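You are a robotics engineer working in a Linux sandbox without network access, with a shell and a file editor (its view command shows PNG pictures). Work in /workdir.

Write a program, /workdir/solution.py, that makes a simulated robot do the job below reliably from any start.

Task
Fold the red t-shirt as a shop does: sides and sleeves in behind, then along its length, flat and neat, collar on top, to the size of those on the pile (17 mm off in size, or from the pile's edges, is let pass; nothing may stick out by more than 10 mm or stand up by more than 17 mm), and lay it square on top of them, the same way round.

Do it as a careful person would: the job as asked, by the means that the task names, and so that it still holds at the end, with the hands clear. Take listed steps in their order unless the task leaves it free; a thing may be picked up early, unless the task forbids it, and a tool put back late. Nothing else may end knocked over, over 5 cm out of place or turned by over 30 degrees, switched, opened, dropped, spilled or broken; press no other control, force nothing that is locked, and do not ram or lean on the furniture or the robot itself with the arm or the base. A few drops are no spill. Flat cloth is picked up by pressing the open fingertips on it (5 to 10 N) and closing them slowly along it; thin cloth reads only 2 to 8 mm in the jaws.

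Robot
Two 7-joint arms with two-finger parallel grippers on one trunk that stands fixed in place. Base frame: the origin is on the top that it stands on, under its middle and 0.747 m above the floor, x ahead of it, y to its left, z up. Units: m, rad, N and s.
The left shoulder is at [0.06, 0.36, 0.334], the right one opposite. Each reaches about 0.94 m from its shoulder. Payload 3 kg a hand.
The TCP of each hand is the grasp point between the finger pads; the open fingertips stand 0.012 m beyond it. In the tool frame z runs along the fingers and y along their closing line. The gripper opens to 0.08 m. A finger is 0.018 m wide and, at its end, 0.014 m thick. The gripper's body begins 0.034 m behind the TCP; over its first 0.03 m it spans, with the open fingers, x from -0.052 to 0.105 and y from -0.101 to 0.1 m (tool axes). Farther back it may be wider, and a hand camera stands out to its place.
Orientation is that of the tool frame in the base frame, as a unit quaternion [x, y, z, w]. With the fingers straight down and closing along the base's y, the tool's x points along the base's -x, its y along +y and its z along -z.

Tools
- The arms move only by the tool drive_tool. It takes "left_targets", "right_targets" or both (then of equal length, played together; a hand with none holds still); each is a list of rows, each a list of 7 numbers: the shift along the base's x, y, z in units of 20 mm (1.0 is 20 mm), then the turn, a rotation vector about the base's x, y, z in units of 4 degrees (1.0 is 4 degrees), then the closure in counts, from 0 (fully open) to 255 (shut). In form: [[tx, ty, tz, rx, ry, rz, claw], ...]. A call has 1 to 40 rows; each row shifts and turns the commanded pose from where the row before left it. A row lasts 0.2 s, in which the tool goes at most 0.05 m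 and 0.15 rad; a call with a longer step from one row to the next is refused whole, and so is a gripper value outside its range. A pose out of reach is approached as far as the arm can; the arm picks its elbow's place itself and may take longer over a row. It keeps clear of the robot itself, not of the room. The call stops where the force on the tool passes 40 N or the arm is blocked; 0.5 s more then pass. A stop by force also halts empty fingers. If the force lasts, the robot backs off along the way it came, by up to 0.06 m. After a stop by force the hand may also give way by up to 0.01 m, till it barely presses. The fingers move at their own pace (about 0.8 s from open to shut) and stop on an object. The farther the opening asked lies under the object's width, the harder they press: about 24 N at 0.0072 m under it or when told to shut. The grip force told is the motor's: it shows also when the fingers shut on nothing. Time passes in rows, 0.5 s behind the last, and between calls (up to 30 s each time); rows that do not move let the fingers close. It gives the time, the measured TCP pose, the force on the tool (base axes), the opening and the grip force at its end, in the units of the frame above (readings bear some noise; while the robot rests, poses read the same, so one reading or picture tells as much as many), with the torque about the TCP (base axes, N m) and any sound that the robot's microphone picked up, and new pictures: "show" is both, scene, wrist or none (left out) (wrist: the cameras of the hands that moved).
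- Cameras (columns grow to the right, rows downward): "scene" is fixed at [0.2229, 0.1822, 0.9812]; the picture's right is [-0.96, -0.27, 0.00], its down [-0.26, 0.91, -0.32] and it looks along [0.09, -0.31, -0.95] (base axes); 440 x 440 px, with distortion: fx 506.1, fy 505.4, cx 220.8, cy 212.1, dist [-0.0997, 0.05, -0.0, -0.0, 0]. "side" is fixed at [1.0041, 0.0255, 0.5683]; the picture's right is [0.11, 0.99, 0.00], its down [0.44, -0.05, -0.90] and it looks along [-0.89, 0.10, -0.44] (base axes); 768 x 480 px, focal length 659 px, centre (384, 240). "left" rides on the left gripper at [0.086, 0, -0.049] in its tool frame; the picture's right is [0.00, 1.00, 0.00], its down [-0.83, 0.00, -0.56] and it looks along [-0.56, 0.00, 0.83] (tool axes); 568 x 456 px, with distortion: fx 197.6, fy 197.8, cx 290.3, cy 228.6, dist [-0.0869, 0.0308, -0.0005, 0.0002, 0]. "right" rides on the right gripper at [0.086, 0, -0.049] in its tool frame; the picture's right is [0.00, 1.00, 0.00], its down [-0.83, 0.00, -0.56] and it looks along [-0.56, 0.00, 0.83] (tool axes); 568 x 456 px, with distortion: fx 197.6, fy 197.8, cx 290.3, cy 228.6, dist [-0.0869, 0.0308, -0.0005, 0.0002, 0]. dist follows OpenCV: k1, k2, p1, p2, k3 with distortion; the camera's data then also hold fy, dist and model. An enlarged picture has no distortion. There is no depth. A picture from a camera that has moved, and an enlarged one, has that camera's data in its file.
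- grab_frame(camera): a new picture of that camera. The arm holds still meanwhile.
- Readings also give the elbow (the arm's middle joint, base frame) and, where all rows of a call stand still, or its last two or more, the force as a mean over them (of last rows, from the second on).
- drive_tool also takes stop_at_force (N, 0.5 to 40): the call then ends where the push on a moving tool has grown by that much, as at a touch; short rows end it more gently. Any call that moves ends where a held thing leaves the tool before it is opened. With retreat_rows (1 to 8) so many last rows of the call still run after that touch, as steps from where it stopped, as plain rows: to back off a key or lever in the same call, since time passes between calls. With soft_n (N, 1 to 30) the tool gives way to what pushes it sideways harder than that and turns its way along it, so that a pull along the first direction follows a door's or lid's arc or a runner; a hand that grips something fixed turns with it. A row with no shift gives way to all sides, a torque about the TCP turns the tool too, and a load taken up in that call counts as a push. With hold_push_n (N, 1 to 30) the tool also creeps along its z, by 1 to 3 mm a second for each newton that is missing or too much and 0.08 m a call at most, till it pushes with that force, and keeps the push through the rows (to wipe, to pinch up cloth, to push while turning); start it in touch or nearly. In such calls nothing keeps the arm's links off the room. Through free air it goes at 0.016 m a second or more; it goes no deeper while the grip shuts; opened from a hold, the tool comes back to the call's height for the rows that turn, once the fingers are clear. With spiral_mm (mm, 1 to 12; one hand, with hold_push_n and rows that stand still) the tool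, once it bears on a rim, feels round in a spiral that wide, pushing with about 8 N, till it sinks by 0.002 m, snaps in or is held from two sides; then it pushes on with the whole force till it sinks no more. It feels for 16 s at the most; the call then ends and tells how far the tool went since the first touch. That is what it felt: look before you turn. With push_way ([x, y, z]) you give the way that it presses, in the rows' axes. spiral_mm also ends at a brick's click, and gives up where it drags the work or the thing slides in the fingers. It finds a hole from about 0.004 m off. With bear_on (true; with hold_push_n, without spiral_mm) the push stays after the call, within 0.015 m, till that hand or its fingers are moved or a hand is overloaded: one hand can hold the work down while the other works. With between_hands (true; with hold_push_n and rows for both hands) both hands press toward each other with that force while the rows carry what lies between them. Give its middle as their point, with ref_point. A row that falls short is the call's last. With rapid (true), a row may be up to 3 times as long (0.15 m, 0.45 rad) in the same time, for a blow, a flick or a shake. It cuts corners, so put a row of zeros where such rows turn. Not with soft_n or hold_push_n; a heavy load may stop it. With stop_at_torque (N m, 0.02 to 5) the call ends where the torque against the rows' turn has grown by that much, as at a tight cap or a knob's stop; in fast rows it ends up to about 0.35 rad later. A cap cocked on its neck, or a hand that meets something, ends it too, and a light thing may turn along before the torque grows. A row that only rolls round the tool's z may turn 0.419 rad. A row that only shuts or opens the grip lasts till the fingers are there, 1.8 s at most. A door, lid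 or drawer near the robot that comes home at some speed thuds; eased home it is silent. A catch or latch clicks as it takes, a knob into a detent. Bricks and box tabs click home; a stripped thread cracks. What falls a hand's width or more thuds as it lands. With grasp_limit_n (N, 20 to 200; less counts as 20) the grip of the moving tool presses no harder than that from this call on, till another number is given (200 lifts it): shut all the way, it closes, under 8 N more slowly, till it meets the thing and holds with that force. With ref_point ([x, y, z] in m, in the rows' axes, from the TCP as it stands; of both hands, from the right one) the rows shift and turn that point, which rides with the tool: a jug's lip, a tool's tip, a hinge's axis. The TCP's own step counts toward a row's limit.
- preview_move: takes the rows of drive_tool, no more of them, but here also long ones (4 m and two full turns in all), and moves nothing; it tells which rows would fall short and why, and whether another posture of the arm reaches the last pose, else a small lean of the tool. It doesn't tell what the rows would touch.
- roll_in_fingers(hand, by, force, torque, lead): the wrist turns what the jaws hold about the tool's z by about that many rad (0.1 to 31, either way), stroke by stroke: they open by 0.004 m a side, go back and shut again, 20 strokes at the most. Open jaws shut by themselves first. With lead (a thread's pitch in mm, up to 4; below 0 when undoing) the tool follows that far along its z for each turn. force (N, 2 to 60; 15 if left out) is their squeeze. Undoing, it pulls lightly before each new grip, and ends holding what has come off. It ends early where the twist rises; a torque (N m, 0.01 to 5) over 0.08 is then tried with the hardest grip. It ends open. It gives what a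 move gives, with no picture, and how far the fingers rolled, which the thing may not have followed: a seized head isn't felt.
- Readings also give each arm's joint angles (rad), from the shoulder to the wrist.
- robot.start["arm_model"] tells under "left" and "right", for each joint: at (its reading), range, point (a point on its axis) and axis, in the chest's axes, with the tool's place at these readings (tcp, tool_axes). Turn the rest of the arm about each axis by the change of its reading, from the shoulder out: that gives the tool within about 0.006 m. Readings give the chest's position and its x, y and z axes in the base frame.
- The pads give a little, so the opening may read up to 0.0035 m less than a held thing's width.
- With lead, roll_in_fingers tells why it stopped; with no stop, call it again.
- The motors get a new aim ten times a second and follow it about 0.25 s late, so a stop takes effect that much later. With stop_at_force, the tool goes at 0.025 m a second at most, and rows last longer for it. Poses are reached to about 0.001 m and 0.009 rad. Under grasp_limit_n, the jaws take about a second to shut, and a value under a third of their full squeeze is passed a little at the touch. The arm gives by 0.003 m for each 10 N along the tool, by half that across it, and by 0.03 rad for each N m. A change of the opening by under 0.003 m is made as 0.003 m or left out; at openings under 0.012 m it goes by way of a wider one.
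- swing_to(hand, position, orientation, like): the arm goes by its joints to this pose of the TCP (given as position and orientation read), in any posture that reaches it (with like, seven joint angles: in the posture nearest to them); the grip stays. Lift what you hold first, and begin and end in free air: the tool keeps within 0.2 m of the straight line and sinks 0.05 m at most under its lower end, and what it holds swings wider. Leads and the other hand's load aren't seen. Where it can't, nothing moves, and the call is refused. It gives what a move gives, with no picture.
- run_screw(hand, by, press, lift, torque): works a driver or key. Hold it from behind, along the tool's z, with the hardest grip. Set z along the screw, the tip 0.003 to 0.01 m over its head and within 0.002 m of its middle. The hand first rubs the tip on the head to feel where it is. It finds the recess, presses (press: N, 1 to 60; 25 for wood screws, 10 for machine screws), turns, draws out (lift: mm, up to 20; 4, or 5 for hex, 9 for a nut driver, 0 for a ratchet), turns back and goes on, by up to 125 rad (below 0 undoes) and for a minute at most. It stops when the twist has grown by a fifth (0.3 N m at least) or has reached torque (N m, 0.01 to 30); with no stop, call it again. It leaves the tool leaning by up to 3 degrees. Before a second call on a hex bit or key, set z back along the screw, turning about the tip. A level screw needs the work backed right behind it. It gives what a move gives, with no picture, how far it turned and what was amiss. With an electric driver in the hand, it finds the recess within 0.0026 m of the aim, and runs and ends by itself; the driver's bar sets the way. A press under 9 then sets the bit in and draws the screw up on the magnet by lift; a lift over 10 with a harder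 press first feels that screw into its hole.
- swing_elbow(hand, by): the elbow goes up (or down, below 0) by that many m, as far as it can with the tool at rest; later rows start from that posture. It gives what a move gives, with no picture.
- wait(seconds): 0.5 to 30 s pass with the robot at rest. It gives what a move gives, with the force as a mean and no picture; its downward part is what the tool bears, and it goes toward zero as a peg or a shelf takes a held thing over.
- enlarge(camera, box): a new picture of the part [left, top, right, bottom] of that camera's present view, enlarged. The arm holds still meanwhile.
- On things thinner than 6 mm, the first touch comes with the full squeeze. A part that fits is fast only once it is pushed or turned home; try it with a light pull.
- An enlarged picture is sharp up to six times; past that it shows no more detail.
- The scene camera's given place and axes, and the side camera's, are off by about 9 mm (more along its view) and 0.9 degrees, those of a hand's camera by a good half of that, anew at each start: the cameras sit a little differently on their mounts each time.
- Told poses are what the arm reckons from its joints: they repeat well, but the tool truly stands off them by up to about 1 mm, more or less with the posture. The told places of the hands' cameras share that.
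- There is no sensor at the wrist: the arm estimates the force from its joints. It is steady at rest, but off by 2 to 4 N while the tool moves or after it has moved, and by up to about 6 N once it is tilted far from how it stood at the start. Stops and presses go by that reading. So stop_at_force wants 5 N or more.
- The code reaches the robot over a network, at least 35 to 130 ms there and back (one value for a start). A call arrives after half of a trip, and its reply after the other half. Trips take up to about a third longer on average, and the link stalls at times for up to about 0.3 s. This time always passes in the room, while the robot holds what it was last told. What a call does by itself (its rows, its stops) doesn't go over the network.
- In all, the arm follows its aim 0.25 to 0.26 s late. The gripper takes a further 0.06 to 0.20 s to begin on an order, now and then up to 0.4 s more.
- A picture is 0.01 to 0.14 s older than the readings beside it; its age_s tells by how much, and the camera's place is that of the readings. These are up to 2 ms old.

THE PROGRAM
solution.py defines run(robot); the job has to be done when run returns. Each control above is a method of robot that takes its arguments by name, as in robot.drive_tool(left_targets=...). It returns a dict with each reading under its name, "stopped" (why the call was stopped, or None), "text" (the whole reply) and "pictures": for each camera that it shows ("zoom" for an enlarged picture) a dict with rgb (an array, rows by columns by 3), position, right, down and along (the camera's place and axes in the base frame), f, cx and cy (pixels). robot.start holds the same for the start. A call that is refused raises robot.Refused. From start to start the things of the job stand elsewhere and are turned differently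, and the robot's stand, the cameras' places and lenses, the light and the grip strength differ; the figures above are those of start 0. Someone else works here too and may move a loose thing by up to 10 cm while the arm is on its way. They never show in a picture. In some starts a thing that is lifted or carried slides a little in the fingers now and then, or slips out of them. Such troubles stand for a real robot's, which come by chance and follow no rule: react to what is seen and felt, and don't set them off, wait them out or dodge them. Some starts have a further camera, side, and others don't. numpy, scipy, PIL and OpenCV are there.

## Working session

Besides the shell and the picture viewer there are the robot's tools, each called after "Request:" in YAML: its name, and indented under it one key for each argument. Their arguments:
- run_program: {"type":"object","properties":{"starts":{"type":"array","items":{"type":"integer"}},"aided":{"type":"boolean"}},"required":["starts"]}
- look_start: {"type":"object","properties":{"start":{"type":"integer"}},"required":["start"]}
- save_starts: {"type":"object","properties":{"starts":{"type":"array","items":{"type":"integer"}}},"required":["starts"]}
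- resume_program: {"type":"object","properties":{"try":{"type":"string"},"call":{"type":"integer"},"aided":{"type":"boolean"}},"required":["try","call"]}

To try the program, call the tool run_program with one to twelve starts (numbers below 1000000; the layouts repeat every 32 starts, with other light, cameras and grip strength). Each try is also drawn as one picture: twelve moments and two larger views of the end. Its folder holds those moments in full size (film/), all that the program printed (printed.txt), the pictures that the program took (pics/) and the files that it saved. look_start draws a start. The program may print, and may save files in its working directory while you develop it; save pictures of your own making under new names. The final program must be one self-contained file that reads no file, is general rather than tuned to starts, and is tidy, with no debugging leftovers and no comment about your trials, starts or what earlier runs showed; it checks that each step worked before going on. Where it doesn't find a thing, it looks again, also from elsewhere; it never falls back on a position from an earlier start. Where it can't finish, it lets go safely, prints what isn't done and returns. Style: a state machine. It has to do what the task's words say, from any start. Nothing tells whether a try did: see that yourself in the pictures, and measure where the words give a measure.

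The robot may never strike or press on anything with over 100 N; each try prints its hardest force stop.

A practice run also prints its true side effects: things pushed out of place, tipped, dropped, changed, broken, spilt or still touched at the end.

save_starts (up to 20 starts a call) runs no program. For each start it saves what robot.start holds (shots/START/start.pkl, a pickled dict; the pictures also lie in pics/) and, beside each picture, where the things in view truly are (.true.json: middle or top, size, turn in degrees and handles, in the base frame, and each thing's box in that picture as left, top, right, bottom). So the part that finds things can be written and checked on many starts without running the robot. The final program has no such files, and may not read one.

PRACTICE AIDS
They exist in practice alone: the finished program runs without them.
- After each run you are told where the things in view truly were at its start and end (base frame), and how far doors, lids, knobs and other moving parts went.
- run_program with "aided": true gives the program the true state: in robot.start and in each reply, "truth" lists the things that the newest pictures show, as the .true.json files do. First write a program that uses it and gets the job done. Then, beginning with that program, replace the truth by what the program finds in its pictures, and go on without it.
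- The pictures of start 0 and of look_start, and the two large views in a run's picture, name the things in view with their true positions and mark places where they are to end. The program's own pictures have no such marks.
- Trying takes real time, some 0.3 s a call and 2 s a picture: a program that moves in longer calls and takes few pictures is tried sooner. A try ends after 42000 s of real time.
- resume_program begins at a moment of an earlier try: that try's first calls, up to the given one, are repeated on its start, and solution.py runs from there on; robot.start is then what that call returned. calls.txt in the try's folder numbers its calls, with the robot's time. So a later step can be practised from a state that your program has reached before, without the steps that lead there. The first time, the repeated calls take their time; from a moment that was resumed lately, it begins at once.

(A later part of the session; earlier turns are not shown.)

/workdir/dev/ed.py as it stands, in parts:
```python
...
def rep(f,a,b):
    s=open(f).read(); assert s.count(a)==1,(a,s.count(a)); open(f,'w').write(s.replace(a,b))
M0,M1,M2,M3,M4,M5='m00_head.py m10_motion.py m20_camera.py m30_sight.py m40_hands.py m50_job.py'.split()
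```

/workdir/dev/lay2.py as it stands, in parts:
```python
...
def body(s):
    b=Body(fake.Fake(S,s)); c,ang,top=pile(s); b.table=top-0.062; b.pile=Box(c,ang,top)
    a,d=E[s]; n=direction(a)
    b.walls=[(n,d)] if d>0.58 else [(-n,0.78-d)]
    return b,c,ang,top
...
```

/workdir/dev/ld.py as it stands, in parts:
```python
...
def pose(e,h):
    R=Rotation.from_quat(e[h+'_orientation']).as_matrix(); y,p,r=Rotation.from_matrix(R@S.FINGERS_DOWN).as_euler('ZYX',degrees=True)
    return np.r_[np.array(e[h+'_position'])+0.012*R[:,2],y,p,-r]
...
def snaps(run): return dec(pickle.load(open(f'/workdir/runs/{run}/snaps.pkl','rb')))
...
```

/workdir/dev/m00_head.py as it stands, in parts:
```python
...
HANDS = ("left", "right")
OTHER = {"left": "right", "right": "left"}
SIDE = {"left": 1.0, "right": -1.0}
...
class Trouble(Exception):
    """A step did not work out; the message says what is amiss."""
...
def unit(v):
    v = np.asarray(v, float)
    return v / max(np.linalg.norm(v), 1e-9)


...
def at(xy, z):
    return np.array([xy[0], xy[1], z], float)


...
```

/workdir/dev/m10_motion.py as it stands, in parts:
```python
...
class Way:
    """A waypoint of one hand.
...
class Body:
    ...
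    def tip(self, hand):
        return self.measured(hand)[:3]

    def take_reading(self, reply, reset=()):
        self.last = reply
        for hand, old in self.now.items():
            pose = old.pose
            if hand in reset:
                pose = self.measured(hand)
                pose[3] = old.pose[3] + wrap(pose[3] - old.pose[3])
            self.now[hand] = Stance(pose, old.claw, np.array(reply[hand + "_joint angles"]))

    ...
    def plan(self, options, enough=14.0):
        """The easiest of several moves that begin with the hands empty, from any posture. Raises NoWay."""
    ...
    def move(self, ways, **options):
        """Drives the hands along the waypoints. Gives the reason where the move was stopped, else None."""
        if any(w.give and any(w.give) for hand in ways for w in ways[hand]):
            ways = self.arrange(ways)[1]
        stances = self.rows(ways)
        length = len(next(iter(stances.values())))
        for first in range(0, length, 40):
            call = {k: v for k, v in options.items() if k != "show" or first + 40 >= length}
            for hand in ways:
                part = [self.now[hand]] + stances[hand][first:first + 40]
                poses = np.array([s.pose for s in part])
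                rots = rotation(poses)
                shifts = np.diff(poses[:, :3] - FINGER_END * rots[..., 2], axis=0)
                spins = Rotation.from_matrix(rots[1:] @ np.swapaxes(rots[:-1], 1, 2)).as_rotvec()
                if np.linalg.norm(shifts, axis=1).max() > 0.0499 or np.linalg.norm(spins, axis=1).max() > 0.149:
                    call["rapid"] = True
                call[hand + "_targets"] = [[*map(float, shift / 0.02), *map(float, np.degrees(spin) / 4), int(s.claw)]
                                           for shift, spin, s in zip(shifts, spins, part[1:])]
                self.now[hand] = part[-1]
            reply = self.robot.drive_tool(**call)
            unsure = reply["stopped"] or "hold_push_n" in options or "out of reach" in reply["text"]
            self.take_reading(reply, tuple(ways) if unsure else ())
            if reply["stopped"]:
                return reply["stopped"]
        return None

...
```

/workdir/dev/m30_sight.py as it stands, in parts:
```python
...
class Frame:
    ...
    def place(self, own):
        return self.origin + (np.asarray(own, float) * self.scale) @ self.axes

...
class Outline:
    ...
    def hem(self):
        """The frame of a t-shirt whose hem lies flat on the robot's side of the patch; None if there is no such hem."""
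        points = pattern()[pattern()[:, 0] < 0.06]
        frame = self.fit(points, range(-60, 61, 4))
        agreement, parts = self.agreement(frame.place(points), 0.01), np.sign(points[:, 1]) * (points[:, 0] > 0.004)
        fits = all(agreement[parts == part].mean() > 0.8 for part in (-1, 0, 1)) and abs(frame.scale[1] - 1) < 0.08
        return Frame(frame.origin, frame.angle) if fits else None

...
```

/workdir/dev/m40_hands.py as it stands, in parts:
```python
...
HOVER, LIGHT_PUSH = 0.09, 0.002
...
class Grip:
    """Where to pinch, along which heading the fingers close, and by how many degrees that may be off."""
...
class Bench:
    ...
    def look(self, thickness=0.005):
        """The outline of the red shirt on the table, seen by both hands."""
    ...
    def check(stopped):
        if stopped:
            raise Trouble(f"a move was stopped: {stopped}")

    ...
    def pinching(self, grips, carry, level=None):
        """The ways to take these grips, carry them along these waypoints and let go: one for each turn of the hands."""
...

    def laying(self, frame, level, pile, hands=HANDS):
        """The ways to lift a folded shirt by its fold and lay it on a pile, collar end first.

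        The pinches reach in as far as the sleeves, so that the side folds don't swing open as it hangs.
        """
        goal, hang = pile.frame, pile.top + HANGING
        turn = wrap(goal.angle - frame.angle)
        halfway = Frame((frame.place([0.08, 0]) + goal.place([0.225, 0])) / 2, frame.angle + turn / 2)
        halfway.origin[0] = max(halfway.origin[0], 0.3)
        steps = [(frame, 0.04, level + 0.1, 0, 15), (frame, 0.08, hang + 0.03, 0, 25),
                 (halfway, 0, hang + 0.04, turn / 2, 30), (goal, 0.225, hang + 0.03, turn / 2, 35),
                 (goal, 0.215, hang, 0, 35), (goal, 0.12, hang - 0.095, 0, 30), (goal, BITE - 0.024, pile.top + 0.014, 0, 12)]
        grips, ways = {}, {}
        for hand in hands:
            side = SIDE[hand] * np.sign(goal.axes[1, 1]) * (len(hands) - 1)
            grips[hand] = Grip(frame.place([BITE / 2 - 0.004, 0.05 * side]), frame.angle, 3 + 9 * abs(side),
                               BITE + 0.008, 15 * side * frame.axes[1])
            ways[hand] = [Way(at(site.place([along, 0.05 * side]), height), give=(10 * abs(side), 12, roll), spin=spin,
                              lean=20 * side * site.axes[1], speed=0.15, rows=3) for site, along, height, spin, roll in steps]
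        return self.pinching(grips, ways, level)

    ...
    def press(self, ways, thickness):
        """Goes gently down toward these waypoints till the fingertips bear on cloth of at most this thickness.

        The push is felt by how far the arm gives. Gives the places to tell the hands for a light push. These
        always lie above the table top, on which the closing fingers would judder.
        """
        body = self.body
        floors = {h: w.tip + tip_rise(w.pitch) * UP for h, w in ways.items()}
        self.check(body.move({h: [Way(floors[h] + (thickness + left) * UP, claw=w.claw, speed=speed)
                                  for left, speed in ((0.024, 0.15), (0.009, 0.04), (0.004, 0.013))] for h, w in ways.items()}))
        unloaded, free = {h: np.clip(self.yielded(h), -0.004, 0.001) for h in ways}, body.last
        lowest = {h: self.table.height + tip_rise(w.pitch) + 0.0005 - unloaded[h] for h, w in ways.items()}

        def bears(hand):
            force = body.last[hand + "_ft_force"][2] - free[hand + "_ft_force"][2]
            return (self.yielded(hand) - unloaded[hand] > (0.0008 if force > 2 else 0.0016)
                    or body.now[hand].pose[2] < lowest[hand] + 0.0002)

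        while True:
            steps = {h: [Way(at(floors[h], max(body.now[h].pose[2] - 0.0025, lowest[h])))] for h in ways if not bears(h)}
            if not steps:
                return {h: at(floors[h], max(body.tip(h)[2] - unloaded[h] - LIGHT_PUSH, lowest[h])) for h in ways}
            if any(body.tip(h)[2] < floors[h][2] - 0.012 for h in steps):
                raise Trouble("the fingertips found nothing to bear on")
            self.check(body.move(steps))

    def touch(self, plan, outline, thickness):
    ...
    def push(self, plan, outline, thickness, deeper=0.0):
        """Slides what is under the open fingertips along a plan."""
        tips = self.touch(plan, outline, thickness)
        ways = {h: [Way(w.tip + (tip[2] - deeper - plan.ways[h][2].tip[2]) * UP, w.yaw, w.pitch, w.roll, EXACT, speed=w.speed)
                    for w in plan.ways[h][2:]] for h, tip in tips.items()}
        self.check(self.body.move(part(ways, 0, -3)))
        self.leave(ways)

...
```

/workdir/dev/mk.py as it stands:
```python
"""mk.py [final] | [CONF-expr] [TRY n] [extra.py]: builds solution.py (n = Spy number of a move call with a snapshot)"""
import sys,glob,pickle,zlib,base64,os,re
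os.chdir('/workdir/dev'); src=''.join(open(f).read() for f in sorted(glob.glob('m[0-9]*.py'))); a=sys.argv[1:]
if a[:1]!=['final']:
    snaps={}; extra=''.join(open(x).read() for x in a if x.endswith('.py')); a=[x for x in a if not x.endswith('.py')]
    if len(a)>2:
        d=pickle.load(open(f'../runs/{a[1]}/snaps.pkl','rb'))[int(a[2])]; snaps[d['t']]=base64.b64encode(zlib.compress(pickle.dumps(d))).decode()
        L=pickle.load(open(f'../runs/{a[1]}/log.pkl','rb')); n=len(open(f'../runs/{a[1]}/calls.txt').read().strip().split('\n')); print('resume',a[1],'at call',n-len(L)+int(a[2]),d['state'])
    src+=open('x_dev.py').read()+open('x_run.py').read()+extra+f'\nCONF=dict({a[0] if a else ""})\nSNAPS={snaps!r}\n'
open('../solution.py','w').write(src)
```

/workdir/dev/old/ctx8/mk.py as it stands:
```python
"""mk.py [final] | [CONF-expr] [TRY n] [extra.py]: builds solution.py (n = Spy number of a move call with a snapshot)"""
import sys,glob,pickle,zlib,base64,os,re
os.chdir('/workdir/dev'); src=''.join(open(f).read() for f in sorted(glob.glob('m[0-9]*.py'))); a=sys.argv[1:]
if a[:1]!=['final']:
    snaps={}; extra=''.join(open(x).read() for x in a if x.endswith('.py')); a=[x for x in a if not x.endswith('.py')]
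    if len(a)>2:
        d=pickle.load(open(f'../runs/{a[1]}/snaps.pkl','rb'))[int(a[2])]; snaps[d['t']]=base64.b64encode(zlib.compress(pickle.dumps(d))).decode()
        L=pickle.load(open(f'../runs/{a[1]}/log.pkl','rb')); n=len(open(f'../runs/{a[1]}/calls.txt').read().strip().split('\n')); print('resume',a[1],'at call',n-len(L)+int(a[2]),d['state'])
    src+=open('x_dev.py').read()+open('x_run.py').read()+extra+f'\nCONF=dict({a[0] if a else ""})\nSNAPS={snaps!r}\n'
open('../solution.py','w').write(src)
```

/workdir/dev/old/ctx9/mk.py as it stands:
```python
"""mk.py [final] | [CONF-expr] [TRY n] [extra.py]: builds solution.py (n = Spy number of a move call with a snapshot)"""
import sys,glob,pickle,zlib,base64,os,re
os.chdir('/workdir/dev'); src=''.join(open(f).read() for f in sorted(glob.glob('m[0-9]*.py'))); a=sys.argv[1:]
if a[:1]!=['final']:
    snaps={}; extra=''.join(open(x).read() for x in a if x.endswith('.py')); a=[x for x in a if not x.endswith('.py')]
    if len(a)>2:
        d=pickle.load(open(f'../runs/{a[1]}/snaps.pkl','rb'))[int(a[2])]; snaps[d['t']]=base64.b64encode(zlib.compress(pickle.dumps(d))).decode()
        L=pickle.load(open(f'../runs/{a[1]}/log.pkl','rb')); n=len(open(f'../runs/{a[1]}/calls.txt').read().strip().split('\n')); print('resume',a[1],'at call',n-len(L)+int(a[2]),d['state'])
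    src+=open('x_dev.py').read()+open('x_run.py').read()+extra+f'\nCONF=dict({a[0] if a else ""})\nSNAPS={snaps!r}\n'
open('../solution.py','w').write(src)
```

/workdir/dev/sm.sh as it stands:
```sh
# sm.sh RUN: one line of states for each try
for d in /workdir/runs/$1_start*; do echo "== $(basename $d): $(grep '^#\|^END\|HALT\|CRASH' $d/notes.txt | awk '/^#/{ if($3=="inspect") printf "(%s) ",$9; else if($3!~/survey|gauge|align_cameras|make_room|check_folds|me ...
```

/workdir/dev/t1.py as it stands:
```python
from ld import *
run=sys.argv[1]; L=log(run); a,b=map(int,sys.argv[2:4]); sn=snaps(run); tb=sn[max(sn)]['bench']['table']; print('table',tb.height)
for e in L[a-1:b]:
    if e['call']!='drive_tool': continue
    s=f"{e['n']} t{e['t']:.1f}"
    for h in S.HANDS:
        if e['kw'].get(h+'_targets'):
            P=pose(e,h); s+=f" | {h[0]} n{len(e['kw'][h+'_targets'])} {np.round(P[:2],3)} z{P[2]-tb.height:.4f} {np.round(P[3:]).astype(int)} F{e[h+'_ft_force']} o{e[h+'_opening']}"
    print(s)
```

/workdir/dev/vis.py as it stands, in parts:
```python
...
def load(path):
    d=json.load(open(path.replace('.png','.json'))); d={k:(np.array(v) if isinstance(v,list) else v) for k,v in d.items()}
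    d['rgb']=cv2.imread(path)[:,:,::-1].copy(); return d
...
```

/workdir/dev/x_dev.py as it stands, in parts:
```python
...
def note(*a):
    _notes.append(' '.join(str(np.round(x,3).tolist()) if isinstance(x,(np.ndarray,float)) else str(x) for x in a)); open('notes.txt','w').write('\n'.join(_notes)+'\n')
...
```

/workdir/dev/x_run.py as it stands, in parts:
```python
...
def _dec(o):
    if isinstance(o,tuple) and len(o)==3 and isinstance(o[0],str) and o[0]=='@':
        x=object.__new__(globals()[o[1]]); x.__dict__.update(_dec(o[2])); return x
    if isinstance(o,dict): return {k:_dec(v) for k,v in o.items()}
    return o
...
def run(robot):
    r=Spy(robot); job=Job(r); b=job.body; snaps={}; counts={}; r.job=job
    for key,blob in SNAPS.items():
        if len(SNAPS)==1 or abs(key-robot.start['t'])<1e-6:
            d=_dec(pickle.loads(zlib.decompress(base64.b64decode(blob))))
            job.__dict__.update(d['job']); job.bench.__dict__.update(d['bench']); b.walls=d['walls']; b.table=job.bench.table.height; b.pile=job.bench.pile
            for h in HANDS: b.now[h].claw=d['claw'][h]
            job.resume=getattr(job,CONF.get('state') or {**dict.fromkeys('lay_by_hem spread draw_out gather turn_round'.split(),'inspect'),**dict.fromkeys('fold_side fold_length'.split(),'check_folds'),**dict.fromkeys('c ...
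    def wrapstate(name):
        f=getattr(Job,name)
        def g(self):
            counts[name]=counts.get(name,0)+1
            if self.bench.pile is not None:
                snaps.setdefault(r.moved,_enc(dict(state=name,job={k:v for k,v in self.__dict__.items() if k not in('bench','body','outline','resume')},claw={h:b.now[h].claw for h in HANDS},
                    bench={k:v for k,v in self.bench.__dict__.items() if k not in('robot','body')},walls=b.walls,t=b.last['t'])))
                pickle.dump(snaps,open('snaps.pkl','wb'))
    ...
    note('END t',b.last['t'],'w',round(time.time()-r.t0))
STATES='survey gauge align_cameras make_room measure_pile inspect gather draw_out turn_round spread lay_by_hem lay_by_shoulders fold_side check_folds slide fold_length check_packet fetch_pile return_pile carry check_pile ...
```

```bash
cd /workdir/dev; mkdir -p old/ctx11; cp m[0-9]*.py old/ctx11/; cat ed.py; cat > /tmp/w/e.py <<'E'
from ed import *
rep(M4,'''    def laying(self''','''    def stroking(self, frame, start, end):
        """The ways to stroke along the middle of a shirt with one hand, while the other holds it down near the hem."""
        options, level = [], self.table.height
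        for aside, holder in itertools.product((0.0, 0.05, 0.1), HANDS):
            hold = frame.place([max(start - 0.16, 0.025), aside * SIDE[holder]])
            lean = 20 * unit(frame.place([start, 0]) - hold)
            options += self.pinching(
                {holder: Grip(hold, frame.angle + 90, 50, 0.06), OTHER[holder]: Grip(frame.place([start, 0]), frame.angle + 90, 10, 0.075, lean)},
                {holder: [Way(at(hold, level))], OTHER[holder]: [Way(at(frame.place([end, 0]), level), speed=0.1)]})
        return options

    def laying(self''')
rep(M4,'''        while True:
            steps = {h: [Way(at(floors[h], max(body.now[h].pose[2] - 0.0025, lowest[h])))] for h in ways if not bears(h)}
            if not steps:
                return {h: at(floors[h], max(body.tip(h)[2] - unloaded[h] - LIGHT_PUSH, lowest[h])) for h in ways}
            if any(body.tip(h)[2] < floors[h][2] - 0.012 for h in steps):
                raise Trouble("the fingertips found nothing to bear on")
            self.check(body.move(steps))
''','''        for _ in range(round((thickness + 0.02) / 0.0025)):
            steps = {h: [Way(at(floors[h], max(body.now[h].pose[2] - 0.0025, lowest[h])))] for h in ways if not bears(h)}
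            if not steps:
                return {h: at(floors[h], max(body.tip(h)[2] - unloaded[h] - LIGHT_PUSH, lowest[h])) for h in ways}
            if body.fell_short():
                break
            self.check(body.move(steps))
        raise Trouble("the fingertips found nothing to bear on")
''')
rep(M1,'''            unsure = reply["stopped"] or "hold_push_n" in options or "out of reach" in reply["text"]
            self.take_reading(reply, tuple(ways) if unsure else ())
''','''            self.take_reading(reply, [h for h in ways if reply["stopped"] or f"{h} hand out of reach" in reply["text"]])
''')
rep(M1,'''    def take_reading(self''','''    def fell_short(self):
        return "out of reach" in self.last["text"]

    def take_reading(self''')
E
cp /tmp/w/e.py e_.py; python3 e_.py; grep -h "out of reach" ../runs/0*/notes.txt | sed 's/TEXT [0-9]* //' | cut -c1-60 | sort | uniq -c
cat > c9.py <<'E'
def go(job):
    b=job.bench
    for i in range(2):
        o=job.outline=b.look(); f=o.hem(); rep(job.body,'look')
        own=f.own(o.points); far=own[np.abs(own[:,1])<0.06,0].max(); start=min(2*far-0.417,far-0.04); note('far',far,start)
        P=job.body.plan(b.stroking(f,start,0.45),25)
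        b.push(P,o,0.006)
    b.look(); rep(job.body,'end')
E
python3 mk.py "go=go" 062_start96 88 c9.py
```

```text
def sub(f,a,b,new):
    s=open(f).read(); i=s.index(a); j=s.index(b,i) if b else len(s); open(f,'w').write(s[:i]+new+s[j:])
def rep(f,a,b):
    s=open(f).read(); assert s.count(a)==1,(a,s.count(a)); open(f,'w').write(s.replace(a,b))
M0,M1,M2,M3,M4,M5='m00_head.py m10_motion.py m20_camera.py m30_sight.py m40_hands.py m50_job.py'.split()
      1 left hand out of reach, approached as far as the arm can: ro
     31 right hand out of reach, approached as far as the arm can: r
resume 062_start96 at call 88 lay_by_hem
```

Request:
resume_program:
  try: "062_start96"
  call: 88
  aided: true

```text
start 96: the program ran to its end; ended at 172 s after 35 calls; force stops 0; side effects: none; picture: runs/063_start96/film.png
truly, at the start (base frame, m): red t-shirt middle [0.292, 0.045, 0.014], its own corners (two of the hem, then the upper outer ends) [[0.328, 0.087, -0.004], [0.291, 0.038, -0.006], [0.236, 0.087, -0.006], [0.38, -0.041, -0.006]], the middle of its top edge [0.265, -0.006, -0.005], 22% lying open; folded blue t-shirt middle [0.279, 0.497, 0.045], turned 71.0 degrees; folded yellow t-shirt middle [0.271, 0.503, 0.023], turned 72.0 degrees; folded green t-shirt middle [0.275, 0.494, 0.003], turned 70.0 degrees
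truly, at the end (base frame, m): red t-shirt middle [0.457, -0.006, -0.02], its own corners (two of the hem, then the upper outer ends) [[0.249, -0.15, -0.006], [0.252, 0.159, 0.003], [0.555, 0.214, -0.053], [0.564, -0.239, -0.032]], the middle of its top edge [0.544, -0.005, -0.116], 71% lying open
```

```bash
cd /workdir/dev; cut -c1-250 ../runs/063_start96/notes.txt; python3 ov.py 3 063_start96:0,1,2 2>&1 | tail -3; python3 t1.py 063_start96 1 20 2>&1 | tail -20
```

```text
#4 look t 137.2 w 2 | l [0.424, 0.199, 0.381] F[-0.4, 2.9, -2.9] o0.0359 | r [0.423, -0.2, 0.382] F[0.3, 0.8, 0.8] o0.0361
      [[0.203, -0.143, -0.006], [0.226, 0.166, -0.003], [0.491, 0.221, 0.004], [0.496, -0.244, 0.013]] [0.42, -0.015, -0.001] 0.72 0.023
far 0.317 0.217
   plan 0 cost 1.6 l [0.264, 0.011][-1, -5]->[0.264, 0.011, -0.007][-1, -5, 0] r [0.424, 0.004][-3, 25]->[0.657, -0.007, -0.007][-3, 25, 0]
#20 look t 156.4 w 65 | l [0.423, 0.2, 0.381] F[0.0, -1.5, -1.9] o0.0601 | r [0.424, -0.2, 0.381] F[-0.5, -0.1, -0.6] o0.0752
      [[0.206, -0.143, -0.006], [0.248, 0.165, 0.003], [0.555, 0.211, -0.043], [0.518, -0.239, 0.015]] [0.549, -0.03, -0.092] 0.78 0.018
far 0.33 0.243
   plan 0 cost 1.3 l [0.3, 0.006][-9, -6]->[0.3, 0.006, -0.007][-9, -6, 0] r [0.459, -0.014][-8, 25]->[0.664, -0.04, -0.007][-8, 25, 0]
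#35 end t 171.6 w 115 | l [0.424, 0.2, 0.381] F[0.5, -1.4, -2.0] o0.0601 | r [0.424, -0.202, 0.382] F[-0.8, -2.0, -1.1] o0.0752
      [[0.249, -0.15, -0.006], [0.252, 0.159, 0.003], [0.555, 0.214, -0.053], [0.564, -0.239, -0.032]] [0.544, -0.005, -0.116] 0.71 0.008
END t 171.6 w 115
    def snaps(run): return dec(pickle.load(open(f'/workdir/runs/{run}/snaps.pkl','rb')))
                                           ~~~~^^^^^^^^^^^^^^^^^^^^^^^^^^^^^^^^^^^^^^^
FileNotFoundError: [Errno 2] No such file or directory: '/workdir/runs/063_start96/snaps.pkl'
Traceback (most recent call last):
  File "/workdir/dev/t1.py", line 2, in <module>
    run=sys.argv[1]; L=log(run); a,b=map(int,sys.argv[2:4]); sn=snaps(run); tb=sn[max(sn)]['bench']['table']; print('table',tb.height)
                                                                ~~~~~^^^^^
  File "/workdir/dev/ld.py", line 17, in snaps
    def snaps(run): return dec(pickle.load(open(f'/workdir/runs/{run}/snaps.pkl','rb')))
                                           ~~~~^^^^^^^^^^^^^^^^^^^^^^^^^^^^^^^^^^^^^^^
FileNotFoundError: [Errno 2] No such file or directory: '/workdir/runs/063_start96/snaps.pkl'
```

```bash
cd /workdir/dev; python3 - <<'E'
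import pickle
d=pickle.load(open('../runs/062_start96/snaps.pkl','rb')); pickle.dump({0:d[88]},open('../runs/063_start96/snaps.pkl','wb'))
s=open('x_run.py').read()
s=s.replace("            d=_dec(pickle.loads(zlib.decompress(base64.b64decode(blob))))\n","            d=pickle.loads(zlib.decompress(base64.b64decode(blob))); snaps[0]=d; pickle.dump(snaps,open('snaps.pkl','wb')); d=_dec(d)\n").replace("lay_by_shoulders","smooth").replace("'lay_by_hem spread","'smooth lay_by_hem spread")
open('x_run.py','w').write(s)
E
python3 ov.py 3 063_start96:0,1,2
```

```text
(no output)
```

View /workdir/v/a.png

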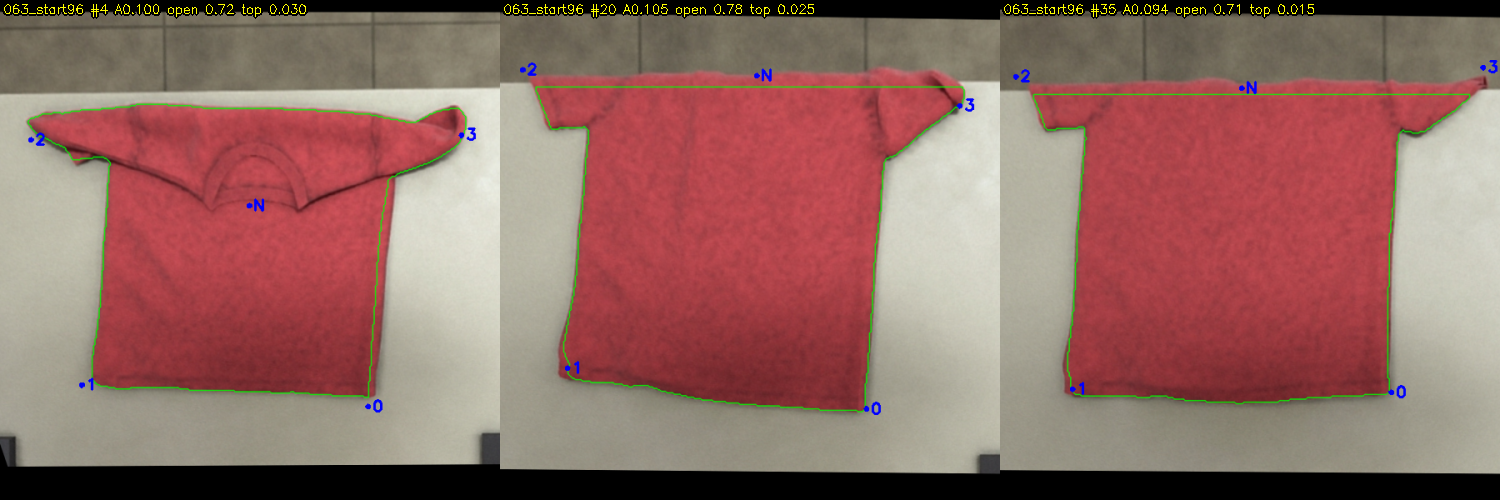

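View /workdir/runs/063_start96/film.png

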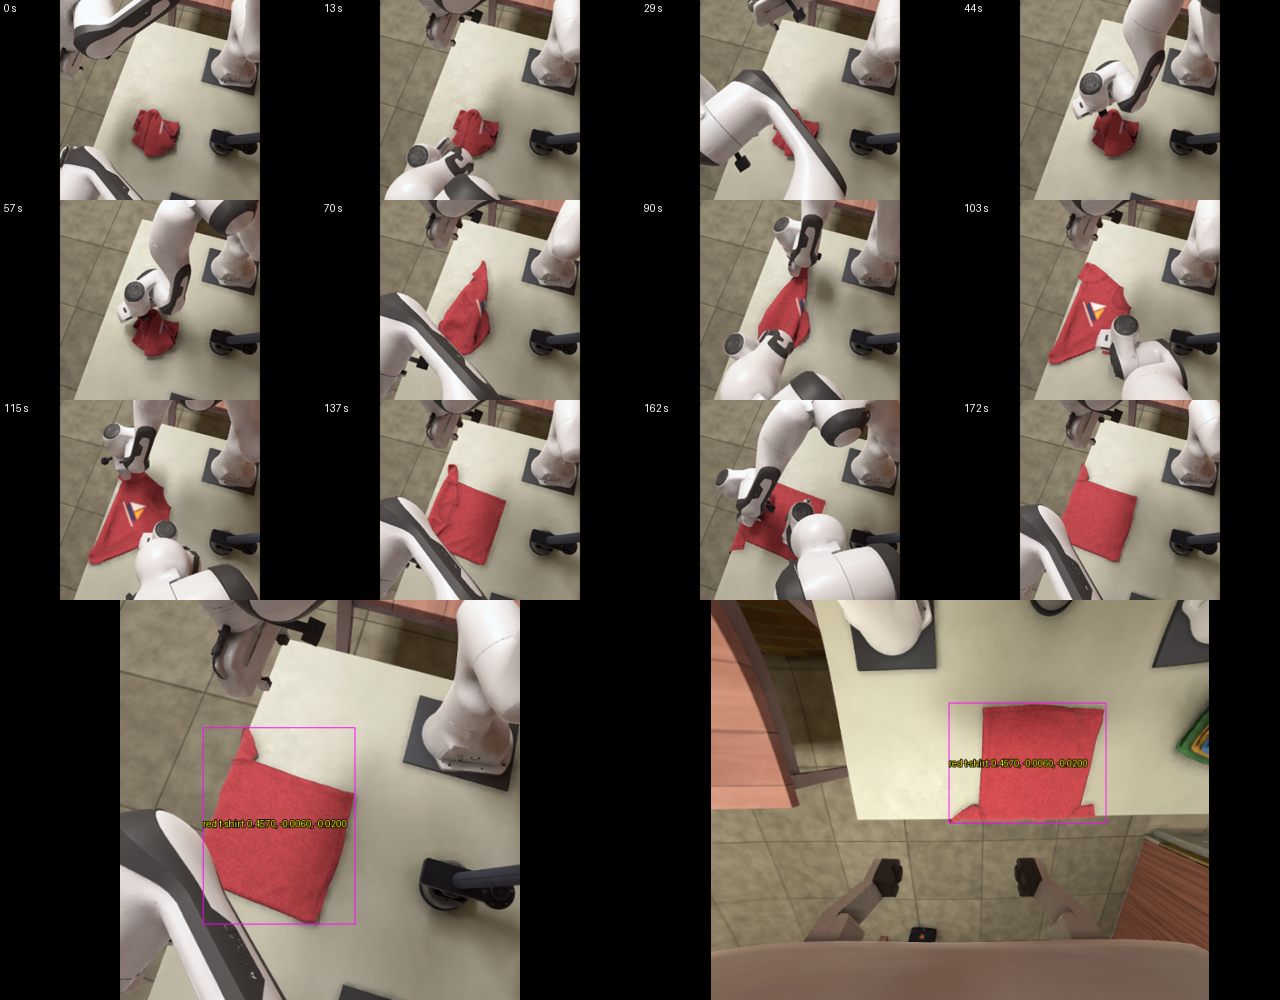

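```bash
cd /workdir/dev; python3 ov.py 4 062_start107:6,7 062_start111:4,6,7,8 061_start98:-6,-5,-4,-3,-2,-1; grep -A1 'slide\|fold_' ../runs/061_start98/notes.txt | grep -v '^--' | cut -c1-200 | head -30
```

```text
#144 (m140) fold_side t 238.4 w 1070 open 0.8 top 0.019
   plan 2 cost 14.8 l [0.454, 0.209][-147, 3]->[0.453, -0.033, 0.009][-148, 0, 20] r [0.135, 0.14][-9, 3]->[0.134, 0.041, 0.009][-28, 27, 1]
#160 (m156) fold_side t 276.4 w 1280 open 0.6 top 0.028
#160 (m156) slide t 276.4 w 1281 open 0.6 top 0.028
   plan 4 cost 20.9 l [0.406, -0.004][-103, -7]->[0.22, 0.112, -0.005][-13, -7, 0] r [0.19, -0.1][44, 9]->[0.316, -0.104, -0.005][134, 9, 0]
PRINT slide: not enough aim for the left arm near [0.23 0.12 0.07]
#168 (m168) recover t 290.5 w 1334 open 0.6 top 0.029
#177 (m173) fold_side t 299.9 w 1383 open 0.6 top 0.028
#177 (m173) slide t 299.9 w 1385 open 0.6 top 0.028
   plan 0 cost 10.9 l [0.406, -0.004][-132, 0]->[0.207, 0.087, -0.005][-42, 0, 0] r [0.214, -0.124][7, 24]->[0.327, -0.105, -0.005][97, 24, 0]
#191 (m187) fold_side t 319.1 w 1496 open 0.74 top 0.031
   plan 0 cost 12.5 l [0.451, 0.098][-84, 3]->[0.171, 0.124, 0.009][-62, 21, 2] r [0.338, -0.191][87, 22]->[0.223, -0.18, 0.009][102, 36, 15]
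#207 (m203) fold_length t 343.9 w 1647 open 0.48 top 0.028
#207 (m203) slide t 343.9 w 1651 open 0.48 top 0.028
   plan 0 cost 0.4 l [0.271, 0.139][-32, 16]->[0.416, 0.133, -0.005][-44, 16, 0] r [0.247, -0.101][54, 14]->[0.343, -0.096, -0.005][42, 14, 0]
#222 (m218) fold_length t 362.3 w 1744 open 0.49 top 0.028
   plan 5 cost 23.8 l [0.449, 0.18][-31, 33]->[0.325, -0.197, 0.017][-18, 37, -12] r [0.315, 0.215][134, 31]->[0.197, -0.146, 0.017][117, 37, 13]
```

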